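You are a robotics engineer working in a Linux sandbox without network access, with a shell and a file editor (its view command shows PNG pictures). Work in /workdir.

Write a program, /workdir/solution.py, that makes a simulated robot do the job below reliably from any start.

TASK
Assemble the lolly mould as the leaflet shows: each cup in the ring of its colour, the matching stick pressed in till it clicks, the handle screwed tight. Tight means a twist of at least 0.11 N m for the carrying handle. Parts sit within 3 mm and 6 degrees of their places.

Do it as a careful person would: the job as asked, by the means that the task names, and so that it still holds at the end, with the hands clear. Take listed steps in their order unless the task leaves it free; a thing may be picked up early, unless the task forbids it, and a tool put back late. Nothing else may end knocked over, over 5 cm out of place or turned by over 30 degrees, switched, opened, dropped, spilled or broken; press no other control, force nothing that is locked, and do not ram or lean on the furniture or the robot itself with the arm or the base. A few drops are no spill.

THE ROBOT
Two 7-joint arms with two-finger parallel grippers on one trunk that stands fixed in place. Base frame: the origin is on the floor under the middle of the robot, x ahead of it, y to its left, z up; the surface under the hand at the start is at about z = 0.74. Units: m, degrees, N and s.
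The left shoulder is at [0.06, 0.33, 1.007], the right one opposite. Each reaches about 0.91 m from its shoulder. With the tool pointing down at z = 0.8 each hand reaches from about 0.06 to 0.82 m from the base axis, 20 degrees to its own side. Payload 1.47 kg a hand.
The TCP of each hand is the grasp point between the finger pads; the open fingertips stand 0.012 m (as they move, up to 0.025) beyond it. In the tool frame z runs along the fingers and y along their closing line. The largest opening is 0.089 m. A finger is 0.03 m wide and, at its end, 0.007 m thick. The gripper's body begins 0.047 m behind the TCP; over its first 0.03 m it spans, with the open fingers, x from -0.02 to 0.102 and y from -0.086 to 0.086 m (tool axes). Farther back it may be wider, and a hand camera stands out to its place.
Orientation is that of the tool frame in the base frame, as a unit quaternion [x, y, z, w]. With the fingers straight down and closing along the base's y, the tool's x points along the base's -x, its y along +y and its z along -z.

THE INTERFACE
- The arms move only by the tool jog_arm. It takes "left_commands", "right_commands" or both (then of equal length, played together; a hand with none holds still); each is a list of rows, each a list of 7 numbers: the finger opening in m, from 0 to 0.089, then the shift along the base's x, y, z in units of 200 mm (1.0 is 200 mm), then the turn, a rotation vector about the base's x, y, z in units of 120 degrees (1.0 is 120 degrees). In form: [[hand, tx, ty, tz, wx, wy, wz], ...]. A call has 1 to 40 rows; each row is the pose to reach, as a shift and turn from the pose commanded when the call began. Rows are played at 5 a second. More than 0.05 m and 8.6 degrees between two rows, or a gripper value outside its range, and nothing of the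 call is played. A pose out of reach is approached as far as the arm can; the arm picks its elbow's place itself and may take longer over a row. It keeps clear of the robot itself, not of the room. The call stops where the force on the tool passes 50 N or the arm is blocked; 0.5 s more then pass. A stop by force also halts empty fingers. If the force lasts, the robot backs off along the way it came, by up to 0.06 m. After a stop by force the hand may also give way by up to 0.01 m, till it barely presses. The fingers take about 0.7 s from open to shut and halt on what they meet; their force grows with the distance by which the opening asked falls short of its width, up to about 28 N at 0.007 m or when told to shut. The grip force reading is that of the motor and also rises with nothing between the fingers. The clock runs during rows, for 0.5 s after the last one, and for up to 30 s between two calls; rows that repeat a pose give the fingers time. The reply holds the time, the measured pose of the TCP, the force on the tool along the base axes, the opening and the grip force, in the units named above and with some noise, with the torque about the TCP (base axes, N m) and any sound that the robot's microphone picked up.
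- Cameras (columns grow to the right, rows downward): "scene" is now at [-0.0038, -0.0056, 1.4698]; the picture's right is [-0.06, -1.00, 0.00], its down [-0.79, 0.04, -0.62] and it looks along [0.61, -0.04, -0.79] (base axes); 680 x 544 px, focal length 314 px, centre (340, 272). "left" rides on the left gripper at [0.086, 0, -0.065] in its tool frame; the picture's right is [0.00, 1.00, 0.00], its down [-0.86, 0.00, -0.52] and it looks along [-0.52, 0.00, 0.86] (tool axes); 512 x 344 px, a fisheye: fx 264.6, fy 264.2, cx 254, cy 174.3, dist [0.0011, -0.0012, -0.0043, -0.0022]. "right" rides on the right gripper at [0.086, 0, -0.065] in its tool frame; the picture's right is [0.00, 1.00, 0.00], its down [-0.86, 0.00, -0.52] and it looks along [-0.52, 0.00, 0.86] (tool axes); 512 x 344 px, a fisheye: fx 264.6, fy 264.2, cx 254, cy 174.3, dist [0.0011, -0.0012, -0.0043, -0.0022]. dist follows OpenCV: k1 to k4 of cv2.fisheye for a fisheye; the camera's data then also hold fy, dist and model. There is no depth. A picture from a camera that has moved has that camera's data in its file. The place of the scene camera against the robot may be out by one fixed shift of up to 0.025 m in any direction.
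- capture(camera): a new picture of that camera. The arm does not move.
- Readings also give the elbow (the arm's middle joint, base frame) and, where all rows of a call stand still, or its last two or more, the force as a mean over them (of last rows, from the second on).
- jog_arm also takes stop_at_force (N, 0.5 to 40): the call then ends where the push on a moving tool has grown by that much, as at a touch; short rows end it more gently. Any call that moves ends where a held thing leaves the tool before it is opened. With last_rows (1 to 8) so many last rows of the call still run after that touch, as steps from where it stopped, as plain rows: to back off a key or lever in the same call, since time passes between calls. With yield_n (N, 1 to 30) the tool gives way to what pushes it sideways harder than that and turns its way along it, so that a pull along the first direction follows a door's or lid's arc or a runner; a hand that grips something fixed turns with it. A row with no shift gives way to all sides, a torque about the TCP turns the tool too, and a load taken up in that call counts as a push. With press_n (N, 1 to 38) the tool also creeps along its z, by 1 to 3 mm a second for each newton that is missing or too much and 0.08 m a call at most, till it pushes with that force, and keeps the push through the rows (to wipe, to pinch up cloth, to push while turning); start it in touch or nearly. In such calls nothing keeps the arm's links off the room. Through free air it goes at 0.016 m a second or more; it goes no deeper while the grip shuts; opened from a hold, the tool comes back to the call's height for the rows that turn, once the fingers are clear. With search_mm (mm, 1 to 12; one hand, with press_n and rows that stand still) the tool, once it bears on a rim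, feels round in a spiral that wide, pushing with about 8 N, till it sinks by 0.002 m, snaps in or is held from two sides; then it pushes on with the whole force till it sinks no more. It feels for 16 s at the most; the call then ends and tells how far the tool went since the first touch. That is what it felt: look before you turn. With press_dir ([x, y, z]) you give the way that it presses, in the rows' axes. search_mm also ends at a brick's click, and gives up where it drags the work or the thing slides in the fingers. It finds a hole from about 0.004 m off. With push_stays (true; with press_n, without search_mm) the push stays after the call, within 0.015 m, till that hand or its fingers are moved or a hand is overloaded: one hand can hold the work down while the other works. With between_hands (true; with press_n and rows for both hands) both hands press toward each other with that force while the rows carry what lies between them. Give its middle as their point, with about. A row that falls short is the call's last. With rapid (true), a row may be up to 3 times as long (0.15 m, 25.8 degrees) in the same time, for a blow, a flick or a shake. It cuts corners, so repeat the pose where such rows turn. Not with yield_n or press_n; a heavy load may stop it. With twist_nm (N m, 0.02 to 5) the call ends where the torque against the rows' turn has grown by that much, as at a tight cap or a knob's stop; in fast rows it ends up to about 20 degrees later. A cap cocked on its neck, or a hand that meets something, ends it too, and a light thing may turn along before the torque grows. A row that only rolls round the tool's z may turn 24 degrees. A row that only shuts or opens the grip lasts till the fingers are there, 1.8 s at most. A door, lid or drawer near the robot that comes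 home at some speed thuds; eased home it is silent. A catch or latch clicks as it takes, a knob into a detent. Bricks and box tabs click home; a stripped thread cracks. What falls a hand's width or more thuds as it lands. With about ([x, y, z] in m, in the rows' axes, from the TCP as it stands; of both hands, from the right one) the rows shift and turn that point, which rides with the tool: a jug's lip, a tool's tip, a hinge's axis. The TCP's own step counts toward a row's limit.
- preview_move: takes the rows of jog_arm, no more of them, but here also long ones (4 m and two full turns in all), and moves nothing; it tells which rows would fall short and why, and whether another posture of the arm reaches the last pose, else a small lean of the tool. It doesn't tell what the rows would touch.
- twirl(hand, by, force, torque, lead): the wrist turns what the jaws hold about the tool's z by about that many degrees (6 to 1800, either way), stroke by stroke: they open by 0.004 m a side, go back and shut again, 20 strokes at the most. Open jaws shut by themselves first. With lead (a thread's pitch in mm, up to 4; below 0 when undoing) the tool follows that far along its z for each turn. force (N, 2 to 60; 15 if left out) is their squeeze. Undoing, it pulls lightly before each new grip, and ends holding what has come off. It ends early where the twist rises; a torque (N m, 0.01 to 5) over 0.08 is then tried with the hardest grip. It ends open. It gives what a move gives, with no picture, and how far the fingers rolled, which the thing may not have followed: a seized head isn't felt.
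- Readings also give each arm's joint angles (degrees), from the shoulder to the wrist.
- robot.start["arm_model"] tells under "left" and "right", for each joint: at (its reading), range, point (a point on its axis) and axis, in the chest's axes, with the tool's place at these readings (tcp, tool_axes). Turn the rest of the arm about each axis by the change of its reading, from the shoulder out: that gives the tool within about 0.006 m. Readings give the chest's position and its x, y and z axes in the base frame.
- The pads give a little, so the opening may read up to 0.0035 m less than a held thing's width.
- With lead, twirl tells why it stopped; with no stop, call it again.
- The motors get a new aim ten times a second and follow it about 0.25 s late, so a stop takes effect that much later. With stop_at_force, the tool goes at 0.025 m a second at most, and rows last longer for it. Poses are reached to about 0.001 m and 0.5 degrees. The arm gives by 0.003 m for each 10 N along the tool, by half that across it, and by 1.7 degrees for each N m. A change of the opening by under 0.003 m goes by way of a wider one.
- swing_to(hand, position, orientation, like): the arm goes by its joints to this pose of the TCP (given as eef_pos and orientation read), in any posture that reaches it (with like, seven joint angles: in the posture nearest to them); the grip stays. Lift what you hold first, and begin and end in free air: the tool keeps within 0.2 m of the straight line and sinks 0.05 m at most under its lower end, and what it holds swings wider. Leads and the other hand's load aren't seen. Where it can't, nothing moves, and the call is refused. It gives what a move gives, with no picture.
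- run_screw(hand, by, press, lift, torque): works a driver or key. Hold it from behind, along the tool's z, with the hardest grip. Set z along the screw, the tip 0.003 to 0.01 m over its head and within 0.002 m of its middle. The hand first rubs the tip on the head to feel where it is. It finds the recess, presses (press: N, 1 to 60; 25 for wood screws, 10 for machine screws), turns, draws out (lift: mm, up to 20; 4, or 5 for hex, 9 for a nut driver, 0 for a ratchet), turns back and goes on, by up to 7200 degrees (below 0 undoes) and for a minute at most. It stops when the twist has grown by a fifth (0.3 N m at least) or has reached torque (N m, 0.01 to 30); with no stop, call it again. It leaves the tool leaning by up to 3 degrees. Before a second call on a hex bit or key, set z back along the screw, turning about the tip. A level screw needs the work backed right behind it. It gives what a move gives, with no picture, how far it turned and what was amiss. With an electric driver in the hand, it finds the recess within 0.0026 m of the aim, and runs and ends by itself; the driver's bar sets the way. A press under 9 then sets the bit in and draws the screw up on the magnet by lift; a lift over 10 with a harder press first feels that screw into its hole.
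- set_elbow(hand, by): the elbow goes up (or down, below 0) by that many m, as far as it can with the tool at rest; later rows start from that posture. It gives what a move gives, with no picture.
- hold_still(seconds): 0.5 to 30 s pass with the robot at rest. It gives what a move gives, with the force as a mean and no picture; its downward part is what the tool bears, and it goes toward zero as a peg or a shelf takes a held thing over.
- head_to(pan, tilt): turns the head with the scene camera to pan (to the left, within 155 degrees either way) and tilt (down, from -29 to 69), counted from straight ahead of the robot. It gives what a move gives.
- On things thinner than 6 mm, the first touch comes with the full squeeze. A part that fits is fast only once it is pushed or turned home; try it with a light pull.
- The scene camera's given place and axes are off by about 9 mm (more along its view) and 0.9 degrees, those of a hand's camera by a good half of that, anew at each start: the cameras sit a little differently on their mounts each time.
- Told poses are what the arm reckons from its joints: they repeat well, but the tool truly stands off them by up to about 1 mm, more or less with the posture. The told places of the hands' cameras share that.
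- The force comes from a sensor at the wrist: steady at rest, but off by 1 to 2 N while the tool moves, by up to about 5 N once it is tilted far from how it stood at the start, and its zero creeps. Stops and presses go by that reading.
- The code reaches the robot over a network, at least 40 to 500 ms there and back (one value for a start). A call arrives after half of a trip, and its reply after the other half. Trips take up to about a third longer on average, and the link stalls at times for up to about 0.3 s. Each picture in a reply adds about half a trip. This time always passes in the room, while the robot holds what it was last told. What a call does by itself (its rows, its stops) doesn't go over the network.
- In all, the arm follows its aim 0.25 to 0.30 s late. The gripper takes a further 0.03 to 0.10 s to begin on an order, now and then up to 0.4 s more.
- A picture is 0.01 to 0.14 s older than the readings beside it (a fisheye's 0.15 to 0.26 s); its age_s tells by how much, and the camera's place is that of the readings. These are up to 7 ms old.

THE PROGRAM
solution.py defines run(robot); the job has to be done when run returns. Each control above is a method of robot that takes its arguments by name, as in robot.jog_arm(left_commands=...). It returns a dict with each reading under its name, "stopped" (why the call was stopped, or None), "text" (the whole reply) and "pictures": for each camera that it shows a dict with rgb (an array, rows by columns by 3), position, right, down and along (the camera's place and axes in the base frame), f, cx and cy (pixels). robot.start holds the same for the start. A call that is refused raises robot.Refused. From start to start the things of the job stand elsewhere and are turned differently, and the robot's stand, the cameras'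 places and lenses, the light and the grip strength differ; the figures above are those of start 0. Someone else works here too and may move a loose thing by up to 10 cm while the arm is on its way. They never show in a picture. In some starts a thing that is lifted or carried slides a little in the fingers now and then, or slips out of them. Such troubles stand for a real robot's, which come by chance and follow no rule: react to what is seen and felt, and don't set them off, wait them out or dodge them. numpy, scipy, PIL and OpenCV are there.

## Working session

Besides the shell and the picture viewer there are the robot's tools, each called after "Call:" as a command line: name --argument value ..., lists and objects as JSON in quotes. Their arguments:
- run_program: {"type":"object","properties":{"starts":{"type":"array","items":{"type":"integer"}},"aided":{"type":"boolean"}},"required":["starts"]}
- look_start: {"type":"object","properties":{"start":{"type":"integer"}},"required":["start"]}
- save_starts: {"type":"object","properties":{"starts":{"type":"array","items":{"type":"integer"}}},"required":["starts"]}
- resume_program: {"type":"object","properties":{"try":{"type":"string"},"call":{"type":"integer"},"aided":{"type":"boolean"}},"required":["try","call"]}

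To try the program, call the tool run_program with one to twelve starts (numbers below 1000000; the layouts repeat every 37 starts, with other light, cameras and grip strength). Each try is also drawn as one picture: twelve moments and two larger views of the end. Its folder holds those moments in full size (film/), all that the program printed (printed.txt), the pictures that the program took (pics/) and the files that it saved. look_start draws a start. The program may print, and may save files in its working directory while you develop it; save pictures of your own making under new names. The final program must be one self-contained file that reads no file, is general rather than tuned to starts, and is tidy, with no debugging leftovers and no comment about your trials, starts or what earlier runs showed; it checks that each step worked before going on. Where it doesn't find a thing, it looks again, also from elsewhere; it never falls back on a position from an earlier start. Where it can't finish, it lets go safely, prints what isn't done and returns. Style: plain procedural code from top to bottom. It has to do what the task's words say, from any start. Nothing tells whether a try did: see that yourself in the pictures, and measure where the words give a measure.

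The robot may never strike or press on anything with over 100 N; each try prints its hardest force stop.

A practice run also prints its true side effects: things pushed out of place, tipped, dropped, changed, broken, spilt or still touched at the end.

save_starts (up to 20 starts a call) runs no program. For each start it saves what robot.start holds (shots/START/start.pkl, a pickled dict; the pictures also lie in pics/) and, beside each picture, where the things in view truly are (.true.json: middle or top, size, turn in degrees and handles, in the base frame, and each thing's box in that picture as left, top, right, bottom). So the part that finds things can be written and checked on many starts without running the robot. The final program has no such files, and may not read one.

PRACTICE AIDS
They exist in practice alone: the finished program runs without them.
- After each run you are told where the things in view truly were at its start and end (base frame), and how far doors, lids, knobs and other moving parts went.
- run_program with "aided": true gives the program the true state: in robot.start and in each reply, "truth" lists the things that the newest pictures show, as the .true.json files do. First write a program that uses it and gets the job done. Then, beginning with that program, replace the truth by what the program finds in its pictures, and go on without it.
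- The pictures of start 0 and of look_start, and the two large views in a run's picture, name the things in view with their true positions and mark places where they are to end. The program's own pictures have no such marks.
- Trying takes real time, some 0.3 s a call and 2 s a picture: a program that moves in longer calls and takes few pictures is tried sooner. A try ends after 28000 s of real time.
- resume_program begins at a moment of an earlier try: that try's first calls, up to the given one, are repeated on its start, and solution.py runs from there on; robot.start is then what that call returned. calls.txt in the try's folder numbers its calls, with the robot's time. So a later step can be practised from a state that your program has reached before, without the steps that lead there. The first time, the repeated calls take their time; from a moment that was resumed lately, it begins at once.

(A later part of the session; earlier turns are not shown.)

```bash
cd /workdir; cat > tab.py <<'E'
import json,sys,pickle
for i in range(25):
    T={}
    for c in ('scene','left','right'):
        for t in json.load(open(f'shots/{i}/pics/000_{c}.true.json'))['things']:
            if 'yaw' in t or t['name'] not in T: T[t['name']]=t
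    d=pickle.load(open(f'shots/{i}/start.pkl','rb'))
    print('==',i,'L',d['left_eef_pos'],'R',d['right_eef_pos'],d['head pan, tilt'])
    s=''
    for n,t in T.items():
        if 'stick' in n: continue
        if 'yaw' not in t: print('   ??',t); continue
        c=t['centre']
        s+=f" {n.replace('lolly ','')[:5]}({c[0]:.3f},{c[1]:.3f},{c[2]:.3f}"+(f" y{t['yaw']:.0f}" if t['tilt'] or 'cup' not in n and 'hand' not in n else '')+(f" T{t['tilt']}" if t['tilt'] else '')+')'
    print(s)
E
python3 tab.py
```

```text
== 0 L [0.3812, 0.0891, 1.065] R [0.4033, -0.2271, 1.0447] [-3.3, 52.0]
 stand(0.637,-0.020,0.787 y-100) red c(0.486,0.247,0.789) orang(0.427,0.001,0.780) yello(0.800,-0.044,0.788) green(0.773,0.293,0.789) blue (0.592,0.134,0.788) purpl(0.769,0.184,0.789) carry(0.459,-0.133,0.794) dryin(0.636,-0.255,0.779 y-90) white(0.641,-0.030,0.744 y-90)
== 1 L [0.4306, 0.1699, 1.0723] R [0.4466, -0.2197, 1.0811] [2.4, 49.5]
 stand(0.672,0.027,0.786 y-171) red c(0.473,0.088,0.755 y104 T87) orang(0.509,0.200,0.780) yello(0.728,0.197,0.788) green(0.813,0.273,0.788) blue (0.738,0.314,0.788) purpl(0.479,-0.010,0.756 y96 T87) carry(0.805,-0.218,0.802) dryin(0.679,-0.220,0.779 y-91) white(0.687,0.005,0.744 y-91)
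== 2 L [0.4296, 0.173, 1.0483] R [0.3302, -0.6261, 1.0505] [-5.5, 55.4]
   ?? {'name': 'tea towel', 'centre': [0.585, 0.447, 0.761], 'corners': [[0.464, 0.397, 0.745], [0.567, 0.32, 0.756], [0.721, 0.474, 0.759], [0.672, 0.531, 0.757]], 'top_z': 0.812, 'own_corners': [[0.703, 0.467, 0.741], [0.576, 0.521, 0.741], [0.517, 0.38, 0.741], [0.544, 0.336, 0.74]], 'lies_open': 0.22, 'box': [142, 215, 214, 284]}
 stand(0.499,-0.065,0.787 y164) red c(0.837,-0.061,0.780) orang(0.703,0.137,0.788) yello(0.777,0.120,0.788) green(0.683,0.018,0.788) blue (0.760,0.326,0.789) purpl(0.487,0.231,0.789) carry(0.568,-0.347,0.802) white(0.641,-0.030,0.744 y-90)
== 3 L [0.421, 0.1913, 1.079] R [0.3553, -0.6006, 1.069] [0.3, 42.8]
 stand(0.547,0.032,0.786 y-43) red c(0.767,-0.038,0.788) orang(0.531,0.282,0.788) yello(0.614,0.226,0.788) green(0.525,0.208,0.788) blue (0.791,0.021,0.788) purpl(0.733,0.105,0.788) carry(0.560,-0.311,0.802) white(0.641,0.041,0.744 y-90)
== 4 L [0.3859, 0.0699, 1.0761] R [0.4807, -0.3522, 0.9983] [-0.9, 47.9]
 stand(0.640,-0.090,0.787 y134) red c(0.650,0.120,0.788) orang(0.523,0.167,0.789) yello(0.806,0.038,0.788) green(0.575,0.226,0.789) blue (0.581,0.150,0.789) purpl(0.727,0.178,0.789) carry(0.807,-0.180,0.802) dryin(0.671,-0.315,0.779 y-91) white(0.678,-0.090,0.744 y-91)
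== 5 L [0.4373, 0.1506, 1.0566] R [0.3982, -0.2349, 1.0408] [-4.3, 50.6]
 stand(0.519,0.001,0.787 y157) red c(0.499,0.149,0.788) orang(0.595,0.164,0.789) yello(0.756,0.165,0.789) green(0.678,0.106,0.788) blue (0.485,0.229,0.789) purpl(0.720,-0.032,0.788) carry(0.455,-0.155,0.794) dryin(0.636,-0.255,0.779 y-90) white(0.641,-0.030,0.744 y-90)
== 6 L [0.4291, 0.1745, 1.0785] R [0.3589, -0.5966, 1.074] [7.6, 47.3]
 stand(0.646,-0.010,0.787 y-155) red c(0.824,0.335,0.789) orang(0.694,0.333,0.789) yello(0.832,0.171,0.788) green(0.673,0.272,0.789) blue (0.583,0.257,0.789) purpl(0.606,0.345,0.789) carry(0.550,-0.207,0.802)
== 7 L [0.3533, 0.169, 1.1039] R [0.3964, -0.2379, 1.0569] [5.4, 48.5]
 stand(0.722,-0.035,0.787 y-20) red c(0.494,0.123,0.780) orang(0.470,-0.046,0.780) yello(0.665,0.153,0.789) green(0.472,0.270,0.755 y-91 T87) blue (0.476,-0.108,0.756 y85 T87) purpl(0.762,0.244,0.789) carry(0.476,-0.263,0.752 y-115 T85) dryin(0.686,-0.255,0.779 y-90)
== 8 L [0.4279, 0.1763, 1.0806] R [0.3459, -0.6107, 1.0329] [-1.9, 53.4]
   ?? {'name': 'tea towel', 'centre': [0.585, 0.447, 0.761], 'corners': [[0.464, 0.397, 0.744], [0.566, 0.317, 0.754], [0.721, 0.474, 0.759], [0.672, 0.531, 0.757]], 'top_z': 0.812, 'own_corners': [[0.703, 0.467, 0.741], [0.576, 0.521, 0.741], [0.517, 0.379, 0.741], [0.544, 0.337, 0.74]], 'lies_open': 0.22, 'box': [178, 231, 239, 291]}
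 stand(0.626,-0.007,0.787 y10) red c(0.583,0.227,0.789) orang(0.383,0.295,0.756 y67 T87) yello(0.544,0.154,0.788) green(0.513,0.259,0.789) blue (0.437,0.101,0.788) purpl(0.640,0.290,0.789) carry(0.695,-0.179,0.802) white(0.596,-0.037,0.744 y-88)
== 9 L [0.4797, 0.2736, 0.995] R [0.423, -0.1878, 1.0325] [15.4, 51.7]
 stand(0.627,0.077,0.787 y-156) red c(0.773,0.391,0.789) orang(0.595,0.326,0.789) yello(0.501,0.231,0.788) green(0.680,0.349,0.789) blue (0.485,0.017,0.788) purpl(0.420,0.149,0.756 y-91 T87) carry(0.428,-0.174,0.752 y62 T85) dryin(0.628,-0.158,0.779 y-90) white(0.632,0.067,0.744 y-90)
== 10 L [0.3724, 0.1204, 1.098] R [0.4168, -0.2012, 1.0456] [-10.1, 55.3]
 stand(0.656,-0.018,0.787 y-99) red c(0.428,0.124,0.755 y-90 T87) orang(0.617,0.271,0.789) yello(0.661,0.189,0.788) green(0.754,0.379,0.789) blue (0.441,-0.023,0.780) purpl(0.388,0.177,0.780) carry(0.810,-0.118,0.794) dryin(0.636,-0.205,0.779 y-90) white(0.641,0.020,0.744 y-90)
== 11 L [0.4143, 0.2055, 1.0472] R [0.352, -0.604, 1.1019] [16.7, 47.9]
 stand(0.692,0.011,0.787 y-90) red c(0.541,0.032,0.788) orang(0.792,0.187,0.788) yello(0.702,0.212,0.788) green(0.484,0.173,0.780) blue (0.488,0.306,0.755 y-87 T87) purpl(0.548,0.179,0.788) carry(0.813,-0.225,0.802)
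== 12 L [0.3768, 0.1069, 1.0962] R [0.3986, -0.2359, 1.0697] [-9.8, 50.3]
 stand(0.633,-0.041,0.787 y-92) red c(0.489,0.000,0.788) orang(0.542,0.170,0.788) yello(0.837,-0.100,0.755 y-73 T87) green(0.647,0.119,0.788) blue (0.488,0.087,0.788) purpl(0.760,0.171,0.788) carry(0.515,-0.171,0.802) dryin(0.621,-0.265,0.779 y-92) white(0.633,-0.041,0.744 y-92)
== 13 L [0.3903, 0.0344, 1.0692] R [0.364, -0.2859, 1.0861] [-13.1, 52.2]
 stand(0.651,-0.168,0.787 y-87) red c(0.479,-0.221,0.788) orang(0.500,0.155,0.789) yello(0.731,0.077,0.789) green(0.752,0.161,0.789) blue (0.410,-0.017,0.756 y75 T87) purpl(0.477,0.071,0.789) carry(0.769,-0.420,0.802) dryin(0.616,-0.360,0.779 y-90) white(0.622,-0.135,0.744 y-90)
== 14 L [0.4259, 0.1815, 1.025] R [0.349, -0.6071, 1.0174] [5.5, 43.0]
 stand(0.729,-0.006,0.787 y-179) red c(0.544,0.121,0.788) orang(0.656,0.289,0.789) yello(0.470,0.135,0.780) green(0.728,0.313,0.789) blue (0.484,-0.066,0.780) purpl(0.776,0.226,0.789) carry(0.556,0.020,0.802) white(0.691,0.020,0.744 y-90)
== 15 L [0.4905, 0.6153, 1.001] R [0.3046, -0.6472, 1.0563] [-11.4, 44.6]
   ?? {'name': 'tea towel', 'centre': [0.635, 0.397, 0.762], 'corners': [[0.515, 0.348, 0.746], [0.619, 0.272, 0.76], [0.771, 0.424, 0.759], [0.722, 0.481, 0.757]], 'top_z': 0.813, 'own_corners': [[0.753, 0.417, 0.741], [0.626, 0.471, 0.741], [0.568, 0.33, 0.741], [0.594, 0.288, 0.741]], 'lies_open': 0.22, 'box': [129, 289, 200, 355]}
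 stand(0.670,-0.125,0.786 y-69) red c(0.708,0.116,0.788) orang(0.556,0.206,0.788) yello(0.737,0.040,0.788) green(0.574,0.093,0.788) blue (0.523,-0.159,0.788) purpl(0.637,0.185,0.788) carry(0.524,-0.393,0.802)
== 16 L [0.44, 0.1431, 0.9971] R [0.3438, -0.6132, 1.0999] [1.8, 49.3]
 stand(0.635,0.042,0.787 y151) red c(0.734,0.203,0.788) orang(0.480,0.198,0.780) yello(0.759,-0.105,0.788) green(0.583,0.308,0.789) blue (0.678,0.311,0.789) purpl(0.757,0.305,0.789) carry(0.817,-0.084,0.802) white(0.676,0.014,0.744 y-88)
== 17 L [0.3885, 0.0509, 1.0771] R [0.3958, -0.2396, 1.0923] [-6.5, 51.2]
 stand(0.457,-0.092,0.785 y-176 T5) red c(0.649,0.055,0.788) orang(0.498,0.060,0.788) yello(0.654,-0.131,0.788) green(0.490,0.215,0.789) blue (0.723,0.122,0.789) purpl(0.528,0.129,0.789) carry(0.723,-0.416,0.802) dryin(0.636,-0.305,0.779 y-90) white(0.641,-0.080,0.744 y-90)
== 18 L [0.4477, 0.1181, 1.0057] R [0.3994, -0.2338, 1.1] [-3.9, 49.4]
   ?? {'name': 'tea towel', 'centre': [0.635, 0.397, 0.761], 'corners': [[0.514, 0.347, 0.745], [0.617, 0.27, 0.756], [0.771, 0.424, 0.759], [0.722, 0.481, 0.756]], 'top_z': 0.813, 'own_corners': [[0.753, 0.417, 0.741], [0.626, 0.471, 0.741], [0.567, 0.33, 0.741], [0.594, 0.286, 0.74]], 'lies_open': 0.22, 'box': [146, 236, 219, 308]}
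 stand(0.716,-0.089,0.787 y5) red c(0.631,0.063,0.788) orang(0.690,0.120,0.789) yello(0.455,0.081,0.780) green(0.793,0.090,0.788) blue (0.539,0.234,0.789) purpl(0.803,0.248,0.789) carry(0.901,-0.300,0.751 y-58 T85) white(0.691,-0.080,0.744 y-90)
== 19 L [0.4376, 0.1507, 1.0083] R [0.3992, -0.2362, 1.0684] [0.1, 48.5]
 stand(0.582,-0.013,0.787 y-99) red c(0.715,0.147,0.788) orang(0.486,0.132,0.788) yello(0.762,0.293,0.789) green(0.487,0.190,0.789) blue (0.846,-0.087,0.756 y83 T87) purpl(0.784,0.059,0.788) carry(0.798,-0.295,0.802) dryin(0.636,-0.255,0.779 y-90) white(0.641,-0.030,0.744 y-90)
== 20 L [0.4165, 0.2024, 1.0282] R [0.3837, -0.567, 1.0698] [-3.1, 47.1]
 stand(0.566,0.084,0.787 y-170) red c(0.665,0.314,0.789) orang(0.718,0.118,0.788) yello(0.786,0.287,0.789) green(0.640,0.228,0.788) blue (0.794,0.022,0.788) purpl(0.457,0.290,0.780) carry(0.657,-0.061,0.802) white(0.691,0.070,0.744 y-90)
== 21 L [0.4286, 0.1744, 1.0185] R [0.355, -0.601, 1.0356] [13.3, 49.4]
   ?? {'name': 'tea towel', 'centre': [0.584, 0.497, 0.761], 'corners': [[0.463, 0.447, 0.744], [0.566, 0.37, 0.756], [0.721, 0.524, 0.759], [0.672, 0.581, 0.756]], 'top_z': 0.812, 'own_corners': [[0.703, 0.517, 0.741], [0.576, 0.571, 0.741], [0.517, 0.429, 0.741], [0.544, 0.386, 0.74]], 'lies_open': 0.22, 'box': [236, 233, 285, 286]}
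 stand(0.684,0.036,0.787 y127) red c(0.451,-0.033,0.780) orang(0.486,0.335,0.789) yello(0.528,0.126,0.788) green(0.745,0.326,0.789) blue (0.433,0.162,0.780) purpl(0.503,0.234,0.789) carry(0.818,-0.166,0.794) white(0.641,0.020,0.744 y-90)
== 22 L [0.3703, 0.1271, 1.084] R [0.4151, -0.2673, 1.0402] [-5.9, 49.8]
 stand(0.690,-0.051,0.787 y37) red c(0.572,0.262,0.789) orang(0.455,0.242,0.780) yello(0.490,0.102,0.780) green(0.620,0.204,0.789) blue (0.490,-0.206,0.780) purpl(0.754,0.120,0.788) carry(0.563,-0.387,0.802) dryin(0.672,-0.262,0.779 y-90)
== 23 L [0.4445, 0.1288, 1.0486] R [0.4276, -0.1757, 1.0765] [-6.2, 51.4]
 stand(0.632,0.002,0.786 y-90) red c(0.429,-0.007,0.756 y-76 T87) orang(0.625,0.262,0.788) yello(0.681,0.178,0.788) green(0.696,0.302,0.788) blue (0.434,0.086,0.780) purpl(0.492,0.170,0.788) carry(0.420,-0.268,0.752 y-121 T85) dryin(0.626,-0.223,0.779 y-90) white(0.632,0.002,0.744 y-90)
== 24 L [0.4065, 0.2211, 1.0622] R [0.4588, -0.658, 1.0674] [-1.3, 51.1]
   ?? {'name': 'tea towel', 'centre': [0.585, 0.497, 0.761], 'corners': [[0.464, 0.447, 0.745], [0.567, 0.37, 0.756], [0.721, 0.524, 0.759], [0.672, 0.581, 0.756]], 'top_z': 0.812, 'own_corners': [[0.703, 0.517, 0.741], [0.576, 0.571, 0.741], [0.517, 0.43, 0.741], [0.544, 0.386, 0.74]], 'lies_open': 0.22, 'box': [177, 249, 236, 307]}
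 stand(0.626,0.013,0.787 y-78) red c(0.497,0.163,0.788) orang(0.437,0.280,0.780) yello(0.608,0.271,0.789) green(0.783,0.203,0.788) blue (0.545,0.227,0.789) purpl(0.771,0.349,0.789) carry(0.633,-0.309,0.802) white(0.641,0.020,0.744 y-90)
```

Call:
look_start --start 17

```text
clock: 0.0
left_eef_pos: [0.3885, 0.0509, 1.0771]
left_orientation: [-0.001, 1.0, 0.0, 0.0]
left_wrist_force: [0.0, 0.0, 0.0]
left_wrist_torque: [0.0, 0.0, 0.0]
left_finger_gap: 0.0889
left_gripper_force: 0.0
left_joint angles: [32.6, -9.4, 7.0, 108.9, 1.2, 80.4, -140.6]
left_elbow: [0.0591, 0.3231, 1.3048]
right_eef_pos: [0.3958, -0.2396, 1.0923]
right_orientation: [-0.001, 1.0, 0.0, 0.0]
right_wrist_force: [0.0, 0.0, 0.0]
right_wrist_torque: [0.0, 0.0, 0.0]
right_finger_gap: 0.0889
right_gripper_force: 0.1
right_joint angles: [76.7, -38.8, -42.1, 119.1, -24.9, 91.5, -139.2]
right_elbow: [0.0591, -0.4871, 1.2599]
chest position: [0.0, 0.0001, 1.0071]
chest axes: [[1.0, 0.0004, 0.0], [-0.0004, 1.0, 0.0], [0.0, 0.0, 1.0]]
head pan, tilt: [-6.5, 51.2]
pictures: runs/003_start17/pics/000_scene.png, runs/003_start17/pics/000_right.png, runs/003_start17/pics/000_left.png
```

```bash
cd /workdir; cat > solution.py <<'E'
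import numpy as np, json, pickle
from scipy.spatial.transform import Rotation as Rot

def run(robot):
    st = robot.start
    print(st.keys())
    print([m for m in dir(robot) if not m.startswith('_')])
    cmd = {h: [np.array(st[h+'_eef_pos']), Rot.from_quat(st[h+'_orientation'])] for h in ('left','right')}
    def move(h, p, R, gap=0.089, **kw):
        p0, R0 = cmd[h]
        d = np.array(p)-p0; w = (R*R0.inv()).as_rotvec()
        n = int(max(np.linalg.norm(d)/0.04, np.degrees(np.linalg.norm(w))/8, 1))+1
        rows = [[gap, *(d*k/n/0.2), *(np.degrees(w)*k/n/120)] for k in range(1, n+1)]
        r = robot.jog_arm(**{h+'_commands': rows}, **kw)
        cmd[h] = [np.array(p), R]
        print(r['text']); print(list(r.keys()), list(r['pictures'].keys()))
        return r
    D = Rot.from_quat([0,1,0,0])
    def Z(a): return Rot.from_euler('z', a, degrees=True)
    def Y(a): return Rot.from_euler('y', a, degrees=True)
    move('right', [0.35,-0.45,1.05], D)
    move('left', [0.72,0.22,0.97], Y(-40)*D)
    r = robot.capture(camera='left'); print(r['text'])
    move('left', [0.64,-0.02,0.92], D)
    r = robot.capture(camera='left')
    move('left', [0.64,-0.02,0.87], D)
    r = robot.capture(camera='left')
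    move('left', [0.52,-0.02,0.87], Y(-30)*D)
    r = robot.capture(camera='left')
    move('left', [0.45,0.0,0.86], D)
    r = robot.capture(camera='left')
    move('left', [0.4,0.4,1.05], D)
    move('right', [0.58,-0.255,0.90], D)
    r = robot.capture(camera='right')
    move('right', [0.47,-0.133,0.90], D)
    r = robot.capture(camera='right')
    move('right', [0.37,-0.15,0.83], Y(-45)*D)
    r = robot.capture(camera='right')
    move('right', [0.35,-0.45,1.05], D)
    r = robot.capture(camera='scene')
E
```

```text
(no output)
```

Call:
run_program --starts '[0]' --aided true

```text
start 0: the program ran to its end; ended at 31 s after 20 calls; force stops 0; side effects: none; picture: runs/004_start0/film.png
truly, at the start (base frame, m): lolly stand middle [0.637, -0.02, 0.787], turned -100.0 degrees; red lolly cup middle [0.486, 0.247, 0.789], turned -132.0 degrees; orange lolly cup middle [0.427, 0.001, 0.78], turned -90.0 degrees; yellow lolly cup middle [0.8, -0.044, 0.788], turned 45.0 degrees; green lolly cup middle [0.773, 0.293, 0.789], turned 101.0 degrees; blue lolly cup middle [0.592, 0.134, 0.788], turned -69.0 degrees; purple lolly cup middle [0.769, 0.184, 0.789], turned 110.0 degrees; red lolly stick middle [0.671, -0.223, 0.81], turned -90.0 degrees; orange lolly stick middle [0.551, -0.287, 0.81], turned -90.0 degrees; yellow lolly stick middle [0.551, -0.223, 0.81], turned -90.0 degrees; green lolly stick middle [0.611, -0.287, 0.81], turned -90.0 degrees; blue lolly stick middle [0.611, -0.223, 0.81], turned -90.0 degrees; purple lolly stick middle [0.671, -0.287, 0.81], turned -90.0 degrees; carrying handle middle [0.459, -0.133, 0.794], turned -175.0 degrees; drying block middle [0.636, -0.255, 0.779], turned -90.0 degrees;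 white backdrop board middle [0.641, -0.03, 0.744], turned -90.0 degrees
truly, at the end (base frame, m): lolly stand middle [0.637, -0.02, 0.787], turned -100.0 degrees; red lolly cup middle [0.486, 0.247, 0.789], turned -132.0 degrees; orange lolly cup middle [0.427, 0.001, 0.78], turned -90.0 degrees; yellow lolly cup middle [0.8, -0.044, 0.788], turned 45.0 degrees; green lolly cup middle [0.773, 0.293, 0.789], turned 101.0 degrees; blue lolly cup middle [0.592, 0.134, 0.788], turned -69.0 degrees; purple lolly cup middle [0.769, 0.184, 0.789], turned 110.0 degrees; red lolly stick middle [0.671, -0.223, 0.81], turned -90.0 degrees; orange lolly stick middle [0.551, -0.287, 0.81], turned -90.0 degrees; yellow lolly stick middle [0.551, -0.223, 0.81], turned -90.0 degrees; green lolly stick middle [0.611, -0.287, 0.81], turned -90.0 degrees; blue lolly stick middle [0.611, -0.223, 0.81], turned -90.0 degrees; purple lolly stick middle [0.671, -0.287, 0.81], turned -90.0 degrees; carrying handle middle [0.459, -0.133, 0.794], turned -175.0 degrees; tea towel middle [0.584, 0.447, 0.761], its own corners [[0.703, 0.467, 0.741], [0.576, 0.521, 0.741], [0.517, 0.379, 0.741], [0.544, 0.336, 0.74]], 22% lying open; drying block middle [0.636, -0.255, 0.779], turned -90.0 degrees
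rce: [0.2, -0.3, 0.3]
left_wrist_torque: [0.05, 0.02, 0.0]
left_finger_gap: 0.0888
left_gripper_force: 0.1
left_joint angles: [37.4, -34.2, -37.1, 127.0, -20.1, 82.0, -171.7]
left_elbow: [-0.0241, 0.434, 1.2728]
right_eef_pos: [0.37, -0.1499, 0.8297]
right_orientation: [0.001, 0.923, 0.001, 0.384]
right_wrist_force: [-0.1, 0.0, 1.2]
right_wrist_torque: [-0.01, 0.12, 0.0]
right_finger_gap: 0.0888
right_gripper_force: 0.1
right_joint angles: [87.3, -22.4, -51.0, 165.8, -109.7, 42.0, -48.4]
right_elbow: [0.0971, -0.4131, 1.2901]
right joints allow a turn about the tool's z of: [240.0, -130.0]
chest position: [-0.0002, 0.0001, 1.0069]
chest axes: [[1.0, 0.0, 0.0], [0.0, 1.0, 0.0], [0.0, 0.0, 1.0]]
head pan, tilt: [-3.3, 52.0]
['stopped', 'text', 'clock', 'left_eef_pos', 'left_orientation', 'left_wrist_force', 'left_wrist_torque', 'left_finger_gap', 'left_gripper_force', 'left_joint angles', 'left_elbow', 'right_eef_pos', 'right_orientation', 'right_wrist_force', 'right_wrist_torque', 'right_finger_gap', 'right_gripper_force', 'right_joint angles', 'right_elbow', "right joints allow a turn about the tool's z of", 'chest position', 'chest axes', 'head pan, tilt', 'truth', 'pictures'] []
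clock: 30.3
left_eef_pos: [0.4006, 0.3992, 1.05]
left_orientation: [0.0, 1.0, 0.001, 0.0]
left_wrist_force: [0.0, 0.1, 0.1]
left_wrist_torque: [-0.02, 0.0, 0.0]
left_finger_gap: 0.0888
left_gripper_force: 0.0
left_joint angles: [37.4, -34.2, -37.1, 127.0, -20.1, 82.0, -171.7]
left_elbow: [-0.0241, 0.434, 1.2728]
right_eef_pos: [0.3504, -0.4495, 1.0499]
right_orientation: [0.0, 1.0, 0.003, 0.001]
right_wrist_force: [0.1, 0.1, 0.0]
right_wrist_torque: [-0.01, 0.01, 0.01]
right_finger_gap: 0.0888
right_gripper_force: 0.0
right_joint angles: [57.2, -62.8, -46.3, 128.9, -40.6, 100.8, -157.8]
right_elbow: [-0.0401, -0.5561, 1.173]
right joints allow a turn about the tool's z of: [360.0, -60.0]
chest position: [-0.0002, 0.0001, 1.0069]
chest axes: [[1.0, 0.0, 0.0], [0.0, 1.0, 0.0], [0.0, 0.0, 1.0]]
head pan, tilt: [-3.3, 52.0]
['stopped', 'text', 'clock', 'left_eef_pos', 'left_orientation', 'left_wrist_force', 'left_wrist_torque', 'left_finger_gap', 'left_gripper_force', 'left_joint angles', 'left_elbow', 'right_eef_pos', 'right_orientation', 'right_wrist_force', 'right_wrist_torque', 'right_finger_gap', 'right_gripper_force', 'right_joint angles', 'right_elbow', "right joints allow a turn about the tool's z of", 'chest position', 'chest axes', 'head pan, tilt', 'truth', 'pictures'] []
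```

```bash
cd /workdir; ls -R runs/004_start0 runs/003_start17; cat runs/004_start0/calls.txt; head -c 3000 runs/004_start0/printed.txt
```

```text
runs/003_start17:
pics

runs/003_start17/pics:
000_left.json
000_left.png
000_right.json
000_right.png
000_scene.json
000_scene.png

runs/004_start0:
calls.txt
film
film.png
pics
printed.txt
solution.py

runs/004_start0/film:
00_0s.png
01_6s.png
02_6s.png
03_13s.png
04_19s.png
05_19s.png
06_25s.png
07_25s.png
08_30s.png
09_31s.png
10_31s.png
11_31s.png

runs/004_start0/pics:
000_left.json
000_left.png
000_right.json
000_right.png
000_scene.json
000_scene.png
004_left.json
004_left.png
006_left.json
006_left.png
008_left.json
008_left.png
011_left.json
011_left.png
013_left.json
013_left.png
017_right.json
017_right.png
019_right.json
019_right.png
022_right.json
022_right.png
025_scene.json
025_scene.png
1 2.8 s jog_arm
2 5.6 s jog_arm
3 5.9 s capture
4 8.3 s jog_arm
5 8.6 s capture
6 10.0 s jog_arm
7 10.3 s capture
8 12.9 s jog_arm
9 13.2 s capture
10 15.0 s jog_arm
11 15.3 s capture
12 19.5 s jog_arm
13 22.1 s jog_arm
14 22.4 s capture
15 24.4 s jog_arm
16 24.6 s capture
17 26.9 s jog_arm
18 27.1 s capture
19 30.3 s jog_arm
20 30.6 s capture
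dict_keys(['stopped', 'text', 'clock', 'left_eef_pos', 'left_orientation', 'left_wrist_force', 'left_wrist_torque', 'left_finger_gap', 'left_gripper_force', 'left_joint angles', 'left_elbow', 'right_eef_pos', 'right_orientation', 'right_wrist_force', 'right_wrist_torque', 'right_finger_gap', 'right_gripper_force', 'right_joint angles', 'right_elbow', 'chest position', 'chest axes', 'head pan, tilt', 'truth', 'pictures', 'arm_model'])
['Refused', 'start']
clock: 2.8
left_eef_pos: [0.3813, 0.0891, 1.065]
left_orientation: [0.0, 1.0, 0.0, 0.0]
left_wrist_force: [-0.1, 0.0, 0.2]
left_wrist_torque: [0.0, -0.03, 0.01]
left_finger_gap: 0.0888
left_gripper_force: 0.0
left_joint angles: [49.7, -15.4, -11.1, 116.5, -3.0, 78.7, -140.4]
left_elbow: [0.0491, 0.3579, 1.3029]
right_eef_pos: [0.3506, -0.4496, 1.0501]
right_orientation: [0.0, 1.0, 0.0, 0.0]
right_wrist_force: [0.1, 0.1, 0.2]
right_wrist_torque: [-0.01, 0.01, 0.0]
right_finger_gap: 0.0888
right_gripper_force: 0.0
right_joint angles: [55.9, -61.4, -46.0, 129.1, -39.9, 99.9, -158.7]
right_elbow: [-0.043, -0.5498, 1.179]
right joints allow a turn about the tool's z of: [360.0, -60.0]
chest position: [-0.0002, 0.0001, 1.0069]
chest axes: [[1.0, 0.0, 0.0], [0.0, 1.0, 0.0], [0.0, 0.0, 1.0]]
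head pan, tilt: [-3.3, 52.0]
['stopped', 'text', 'clock', 'left_eef_pos', 'left_orientation', 'left_wrist_force', 'left_wrist_torque', 'left_finger_gap', 'left_gripper_force', 'left_joint angles', 'left_elbow', 'right_eef_pos', 'right_orientation', 'right_wrist_force', 'right_wrist_torque', 'right_finger_gap', 'right_gripper_force', 'right_joint angles', 'right_elbow', "right joints allow a turn about the tool's z of", 'chest position', 'chest axes', 'head pan, tilt', 'truth', 'pictures'] []
clock: 5.6
left_eef_pos: [0.7196, 0.2205, 0.9708]
left_orientation: [-0.002, 0.941, -0.001, 0.34]
left_wrist_force: [0.0, -0.5, 0.1]
left_wrist_torque: [0.06, 0.01, 0.04]
left_finger_gap: 0.0888
left_gripper_force: 0.0
left_joint angles: [28.3, 18.8, -19.7, 111.2, -5.7, 12.0, -162.8]
left_elbow: [0.1932, 0.2791, 1.268]
right_eef_pos: [0.3504, -0.4497, 1.0501]
right_orientation: [0.0, 1.0, 0.0, 0.001]
right_wrist_force: [-0.1, 0.1, -0.1]
right_wrist_torque: [-0.03, 0.0, 0.0]
right_finger_gap: 0.0888
right_gripper_force: 0.0
right_joint angles: [55.8, -61.5, -45.9, 129.1, -40.0, 99.9, -158.7]
right_elbow: [-0.0441, -0.5501, 1.1789]
left joints allow a turn about the tool's z of: [40.0, -360.0]
chest position: [-0.0003, 0.0001, 1.0069]
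chest axes: [[1.0, 0.0, 0.0001], [0.0, 1.0, 0.0], [-0.0001, 0.0, 1.0]]
head pan, tilt: [-3.3, 52.0]
['stopped', 'text', 'clock', 'left_eef_pos', 'left_orientation', 'left_wrist_force', 'left_wrist_torque', 'left_finger_gap', 'left_gripper_force', 'left_joint angles', 'left_elbow', 'right_eef_pos', 'right_orientation', 'right_wrist_force', 'right_wrist_torque', 'right_finger_gap', 'right_gripper_force', 'right_joint angles', 'right_elbow', "left joints allow a turn about the tool's z of", 'chest positi
```

View /workdir/runs/004_start0/film.png

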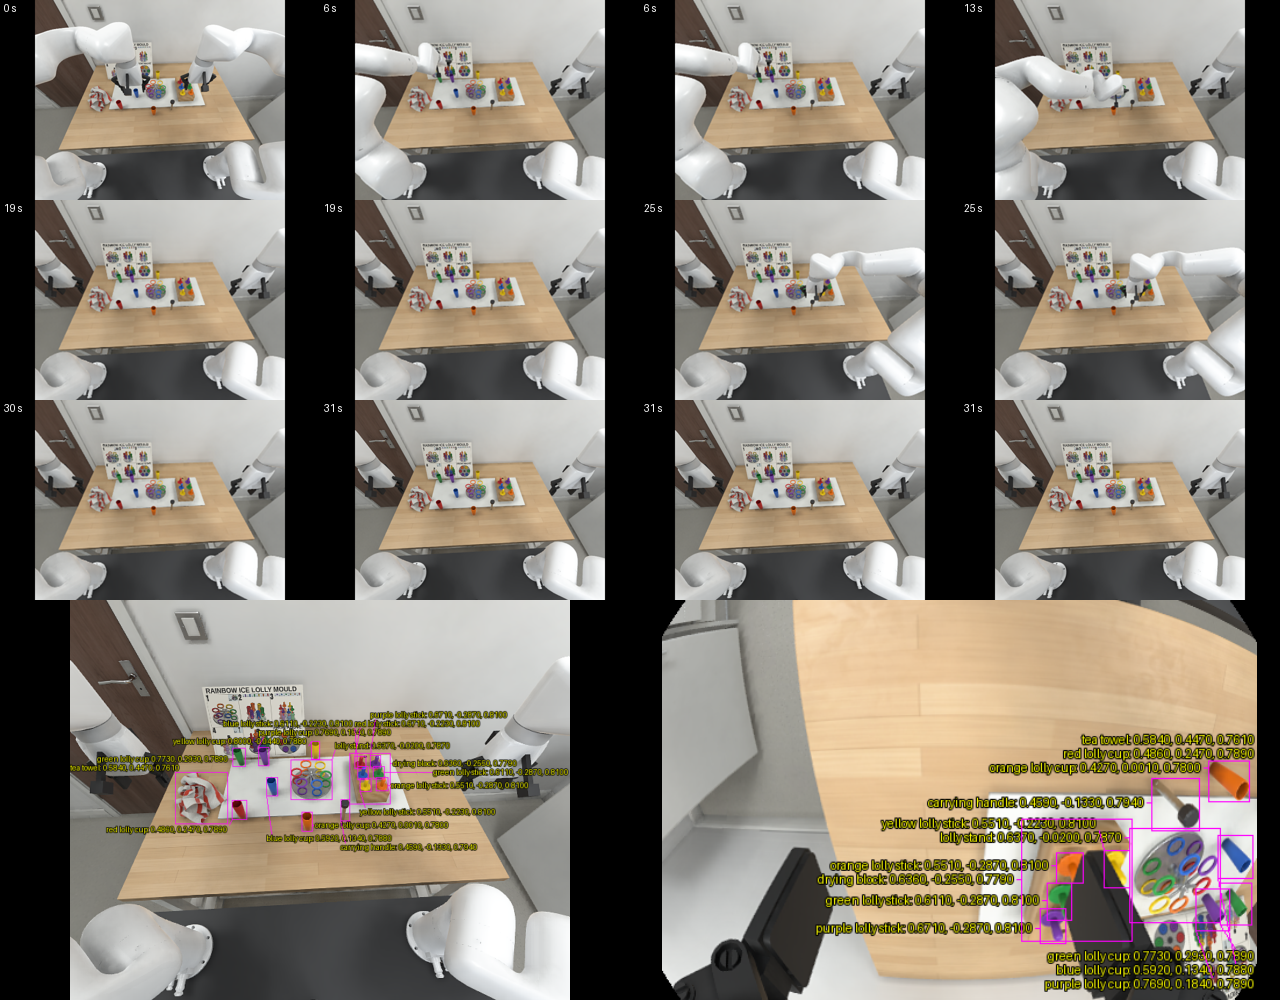

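```bash
cd /workdir; cat > mont.py <<'E'
import sys
from PIL import Image, ImageDraw
# usage: mont.py out scale cols files...
out,scale,cols=sys.argv[1],float(sys.argv[2]),int(sys.argv[3]); fs=sys.argv[4:]
ims=[]
for f in fs:
    box=None
    if '@' in f: f,b=f.split('@'); box=tuple(map(int,b.split(',')))
    im=Image.open(f).convert('RGB')
    if box: im=im.crop(box)
    im=im.resize((int(im.width*scale),int(im.height*scale)),Image.LANCZOS)
    ImageDraw.Draw(im).text((3,3),f.split('/')[-1],fill=(255,0,255))
    ims.append(im)
w=max(i.width for i in ims);h=max(i.height for i in ims)
W=Image.new('RGB',(w*min(cols,len(ims)),h*((len(ims)+cols-1)//cols)))
for i,im in enumerate(ims): W.paste(im,((i%cols)*w,(i//cols)*h))
W.save(out)
E
P=runs/004_start0/pics; python3 -c "
from PIL import Image
Image.open('$P/004_left.png').rotate(180).resize((1536,1032),Image.LANCZOS).save('v/a.png')"
python3 mont.py v/b.png 1.9 2 $P/006_left.png $P/008_left.png $P/011_left.png $P/013_left.png;python3 mont.py v/c.png 1.9 2 $P/017_right.png $P/019_right.png $P/022_right.png
```

```text
(no output)
```

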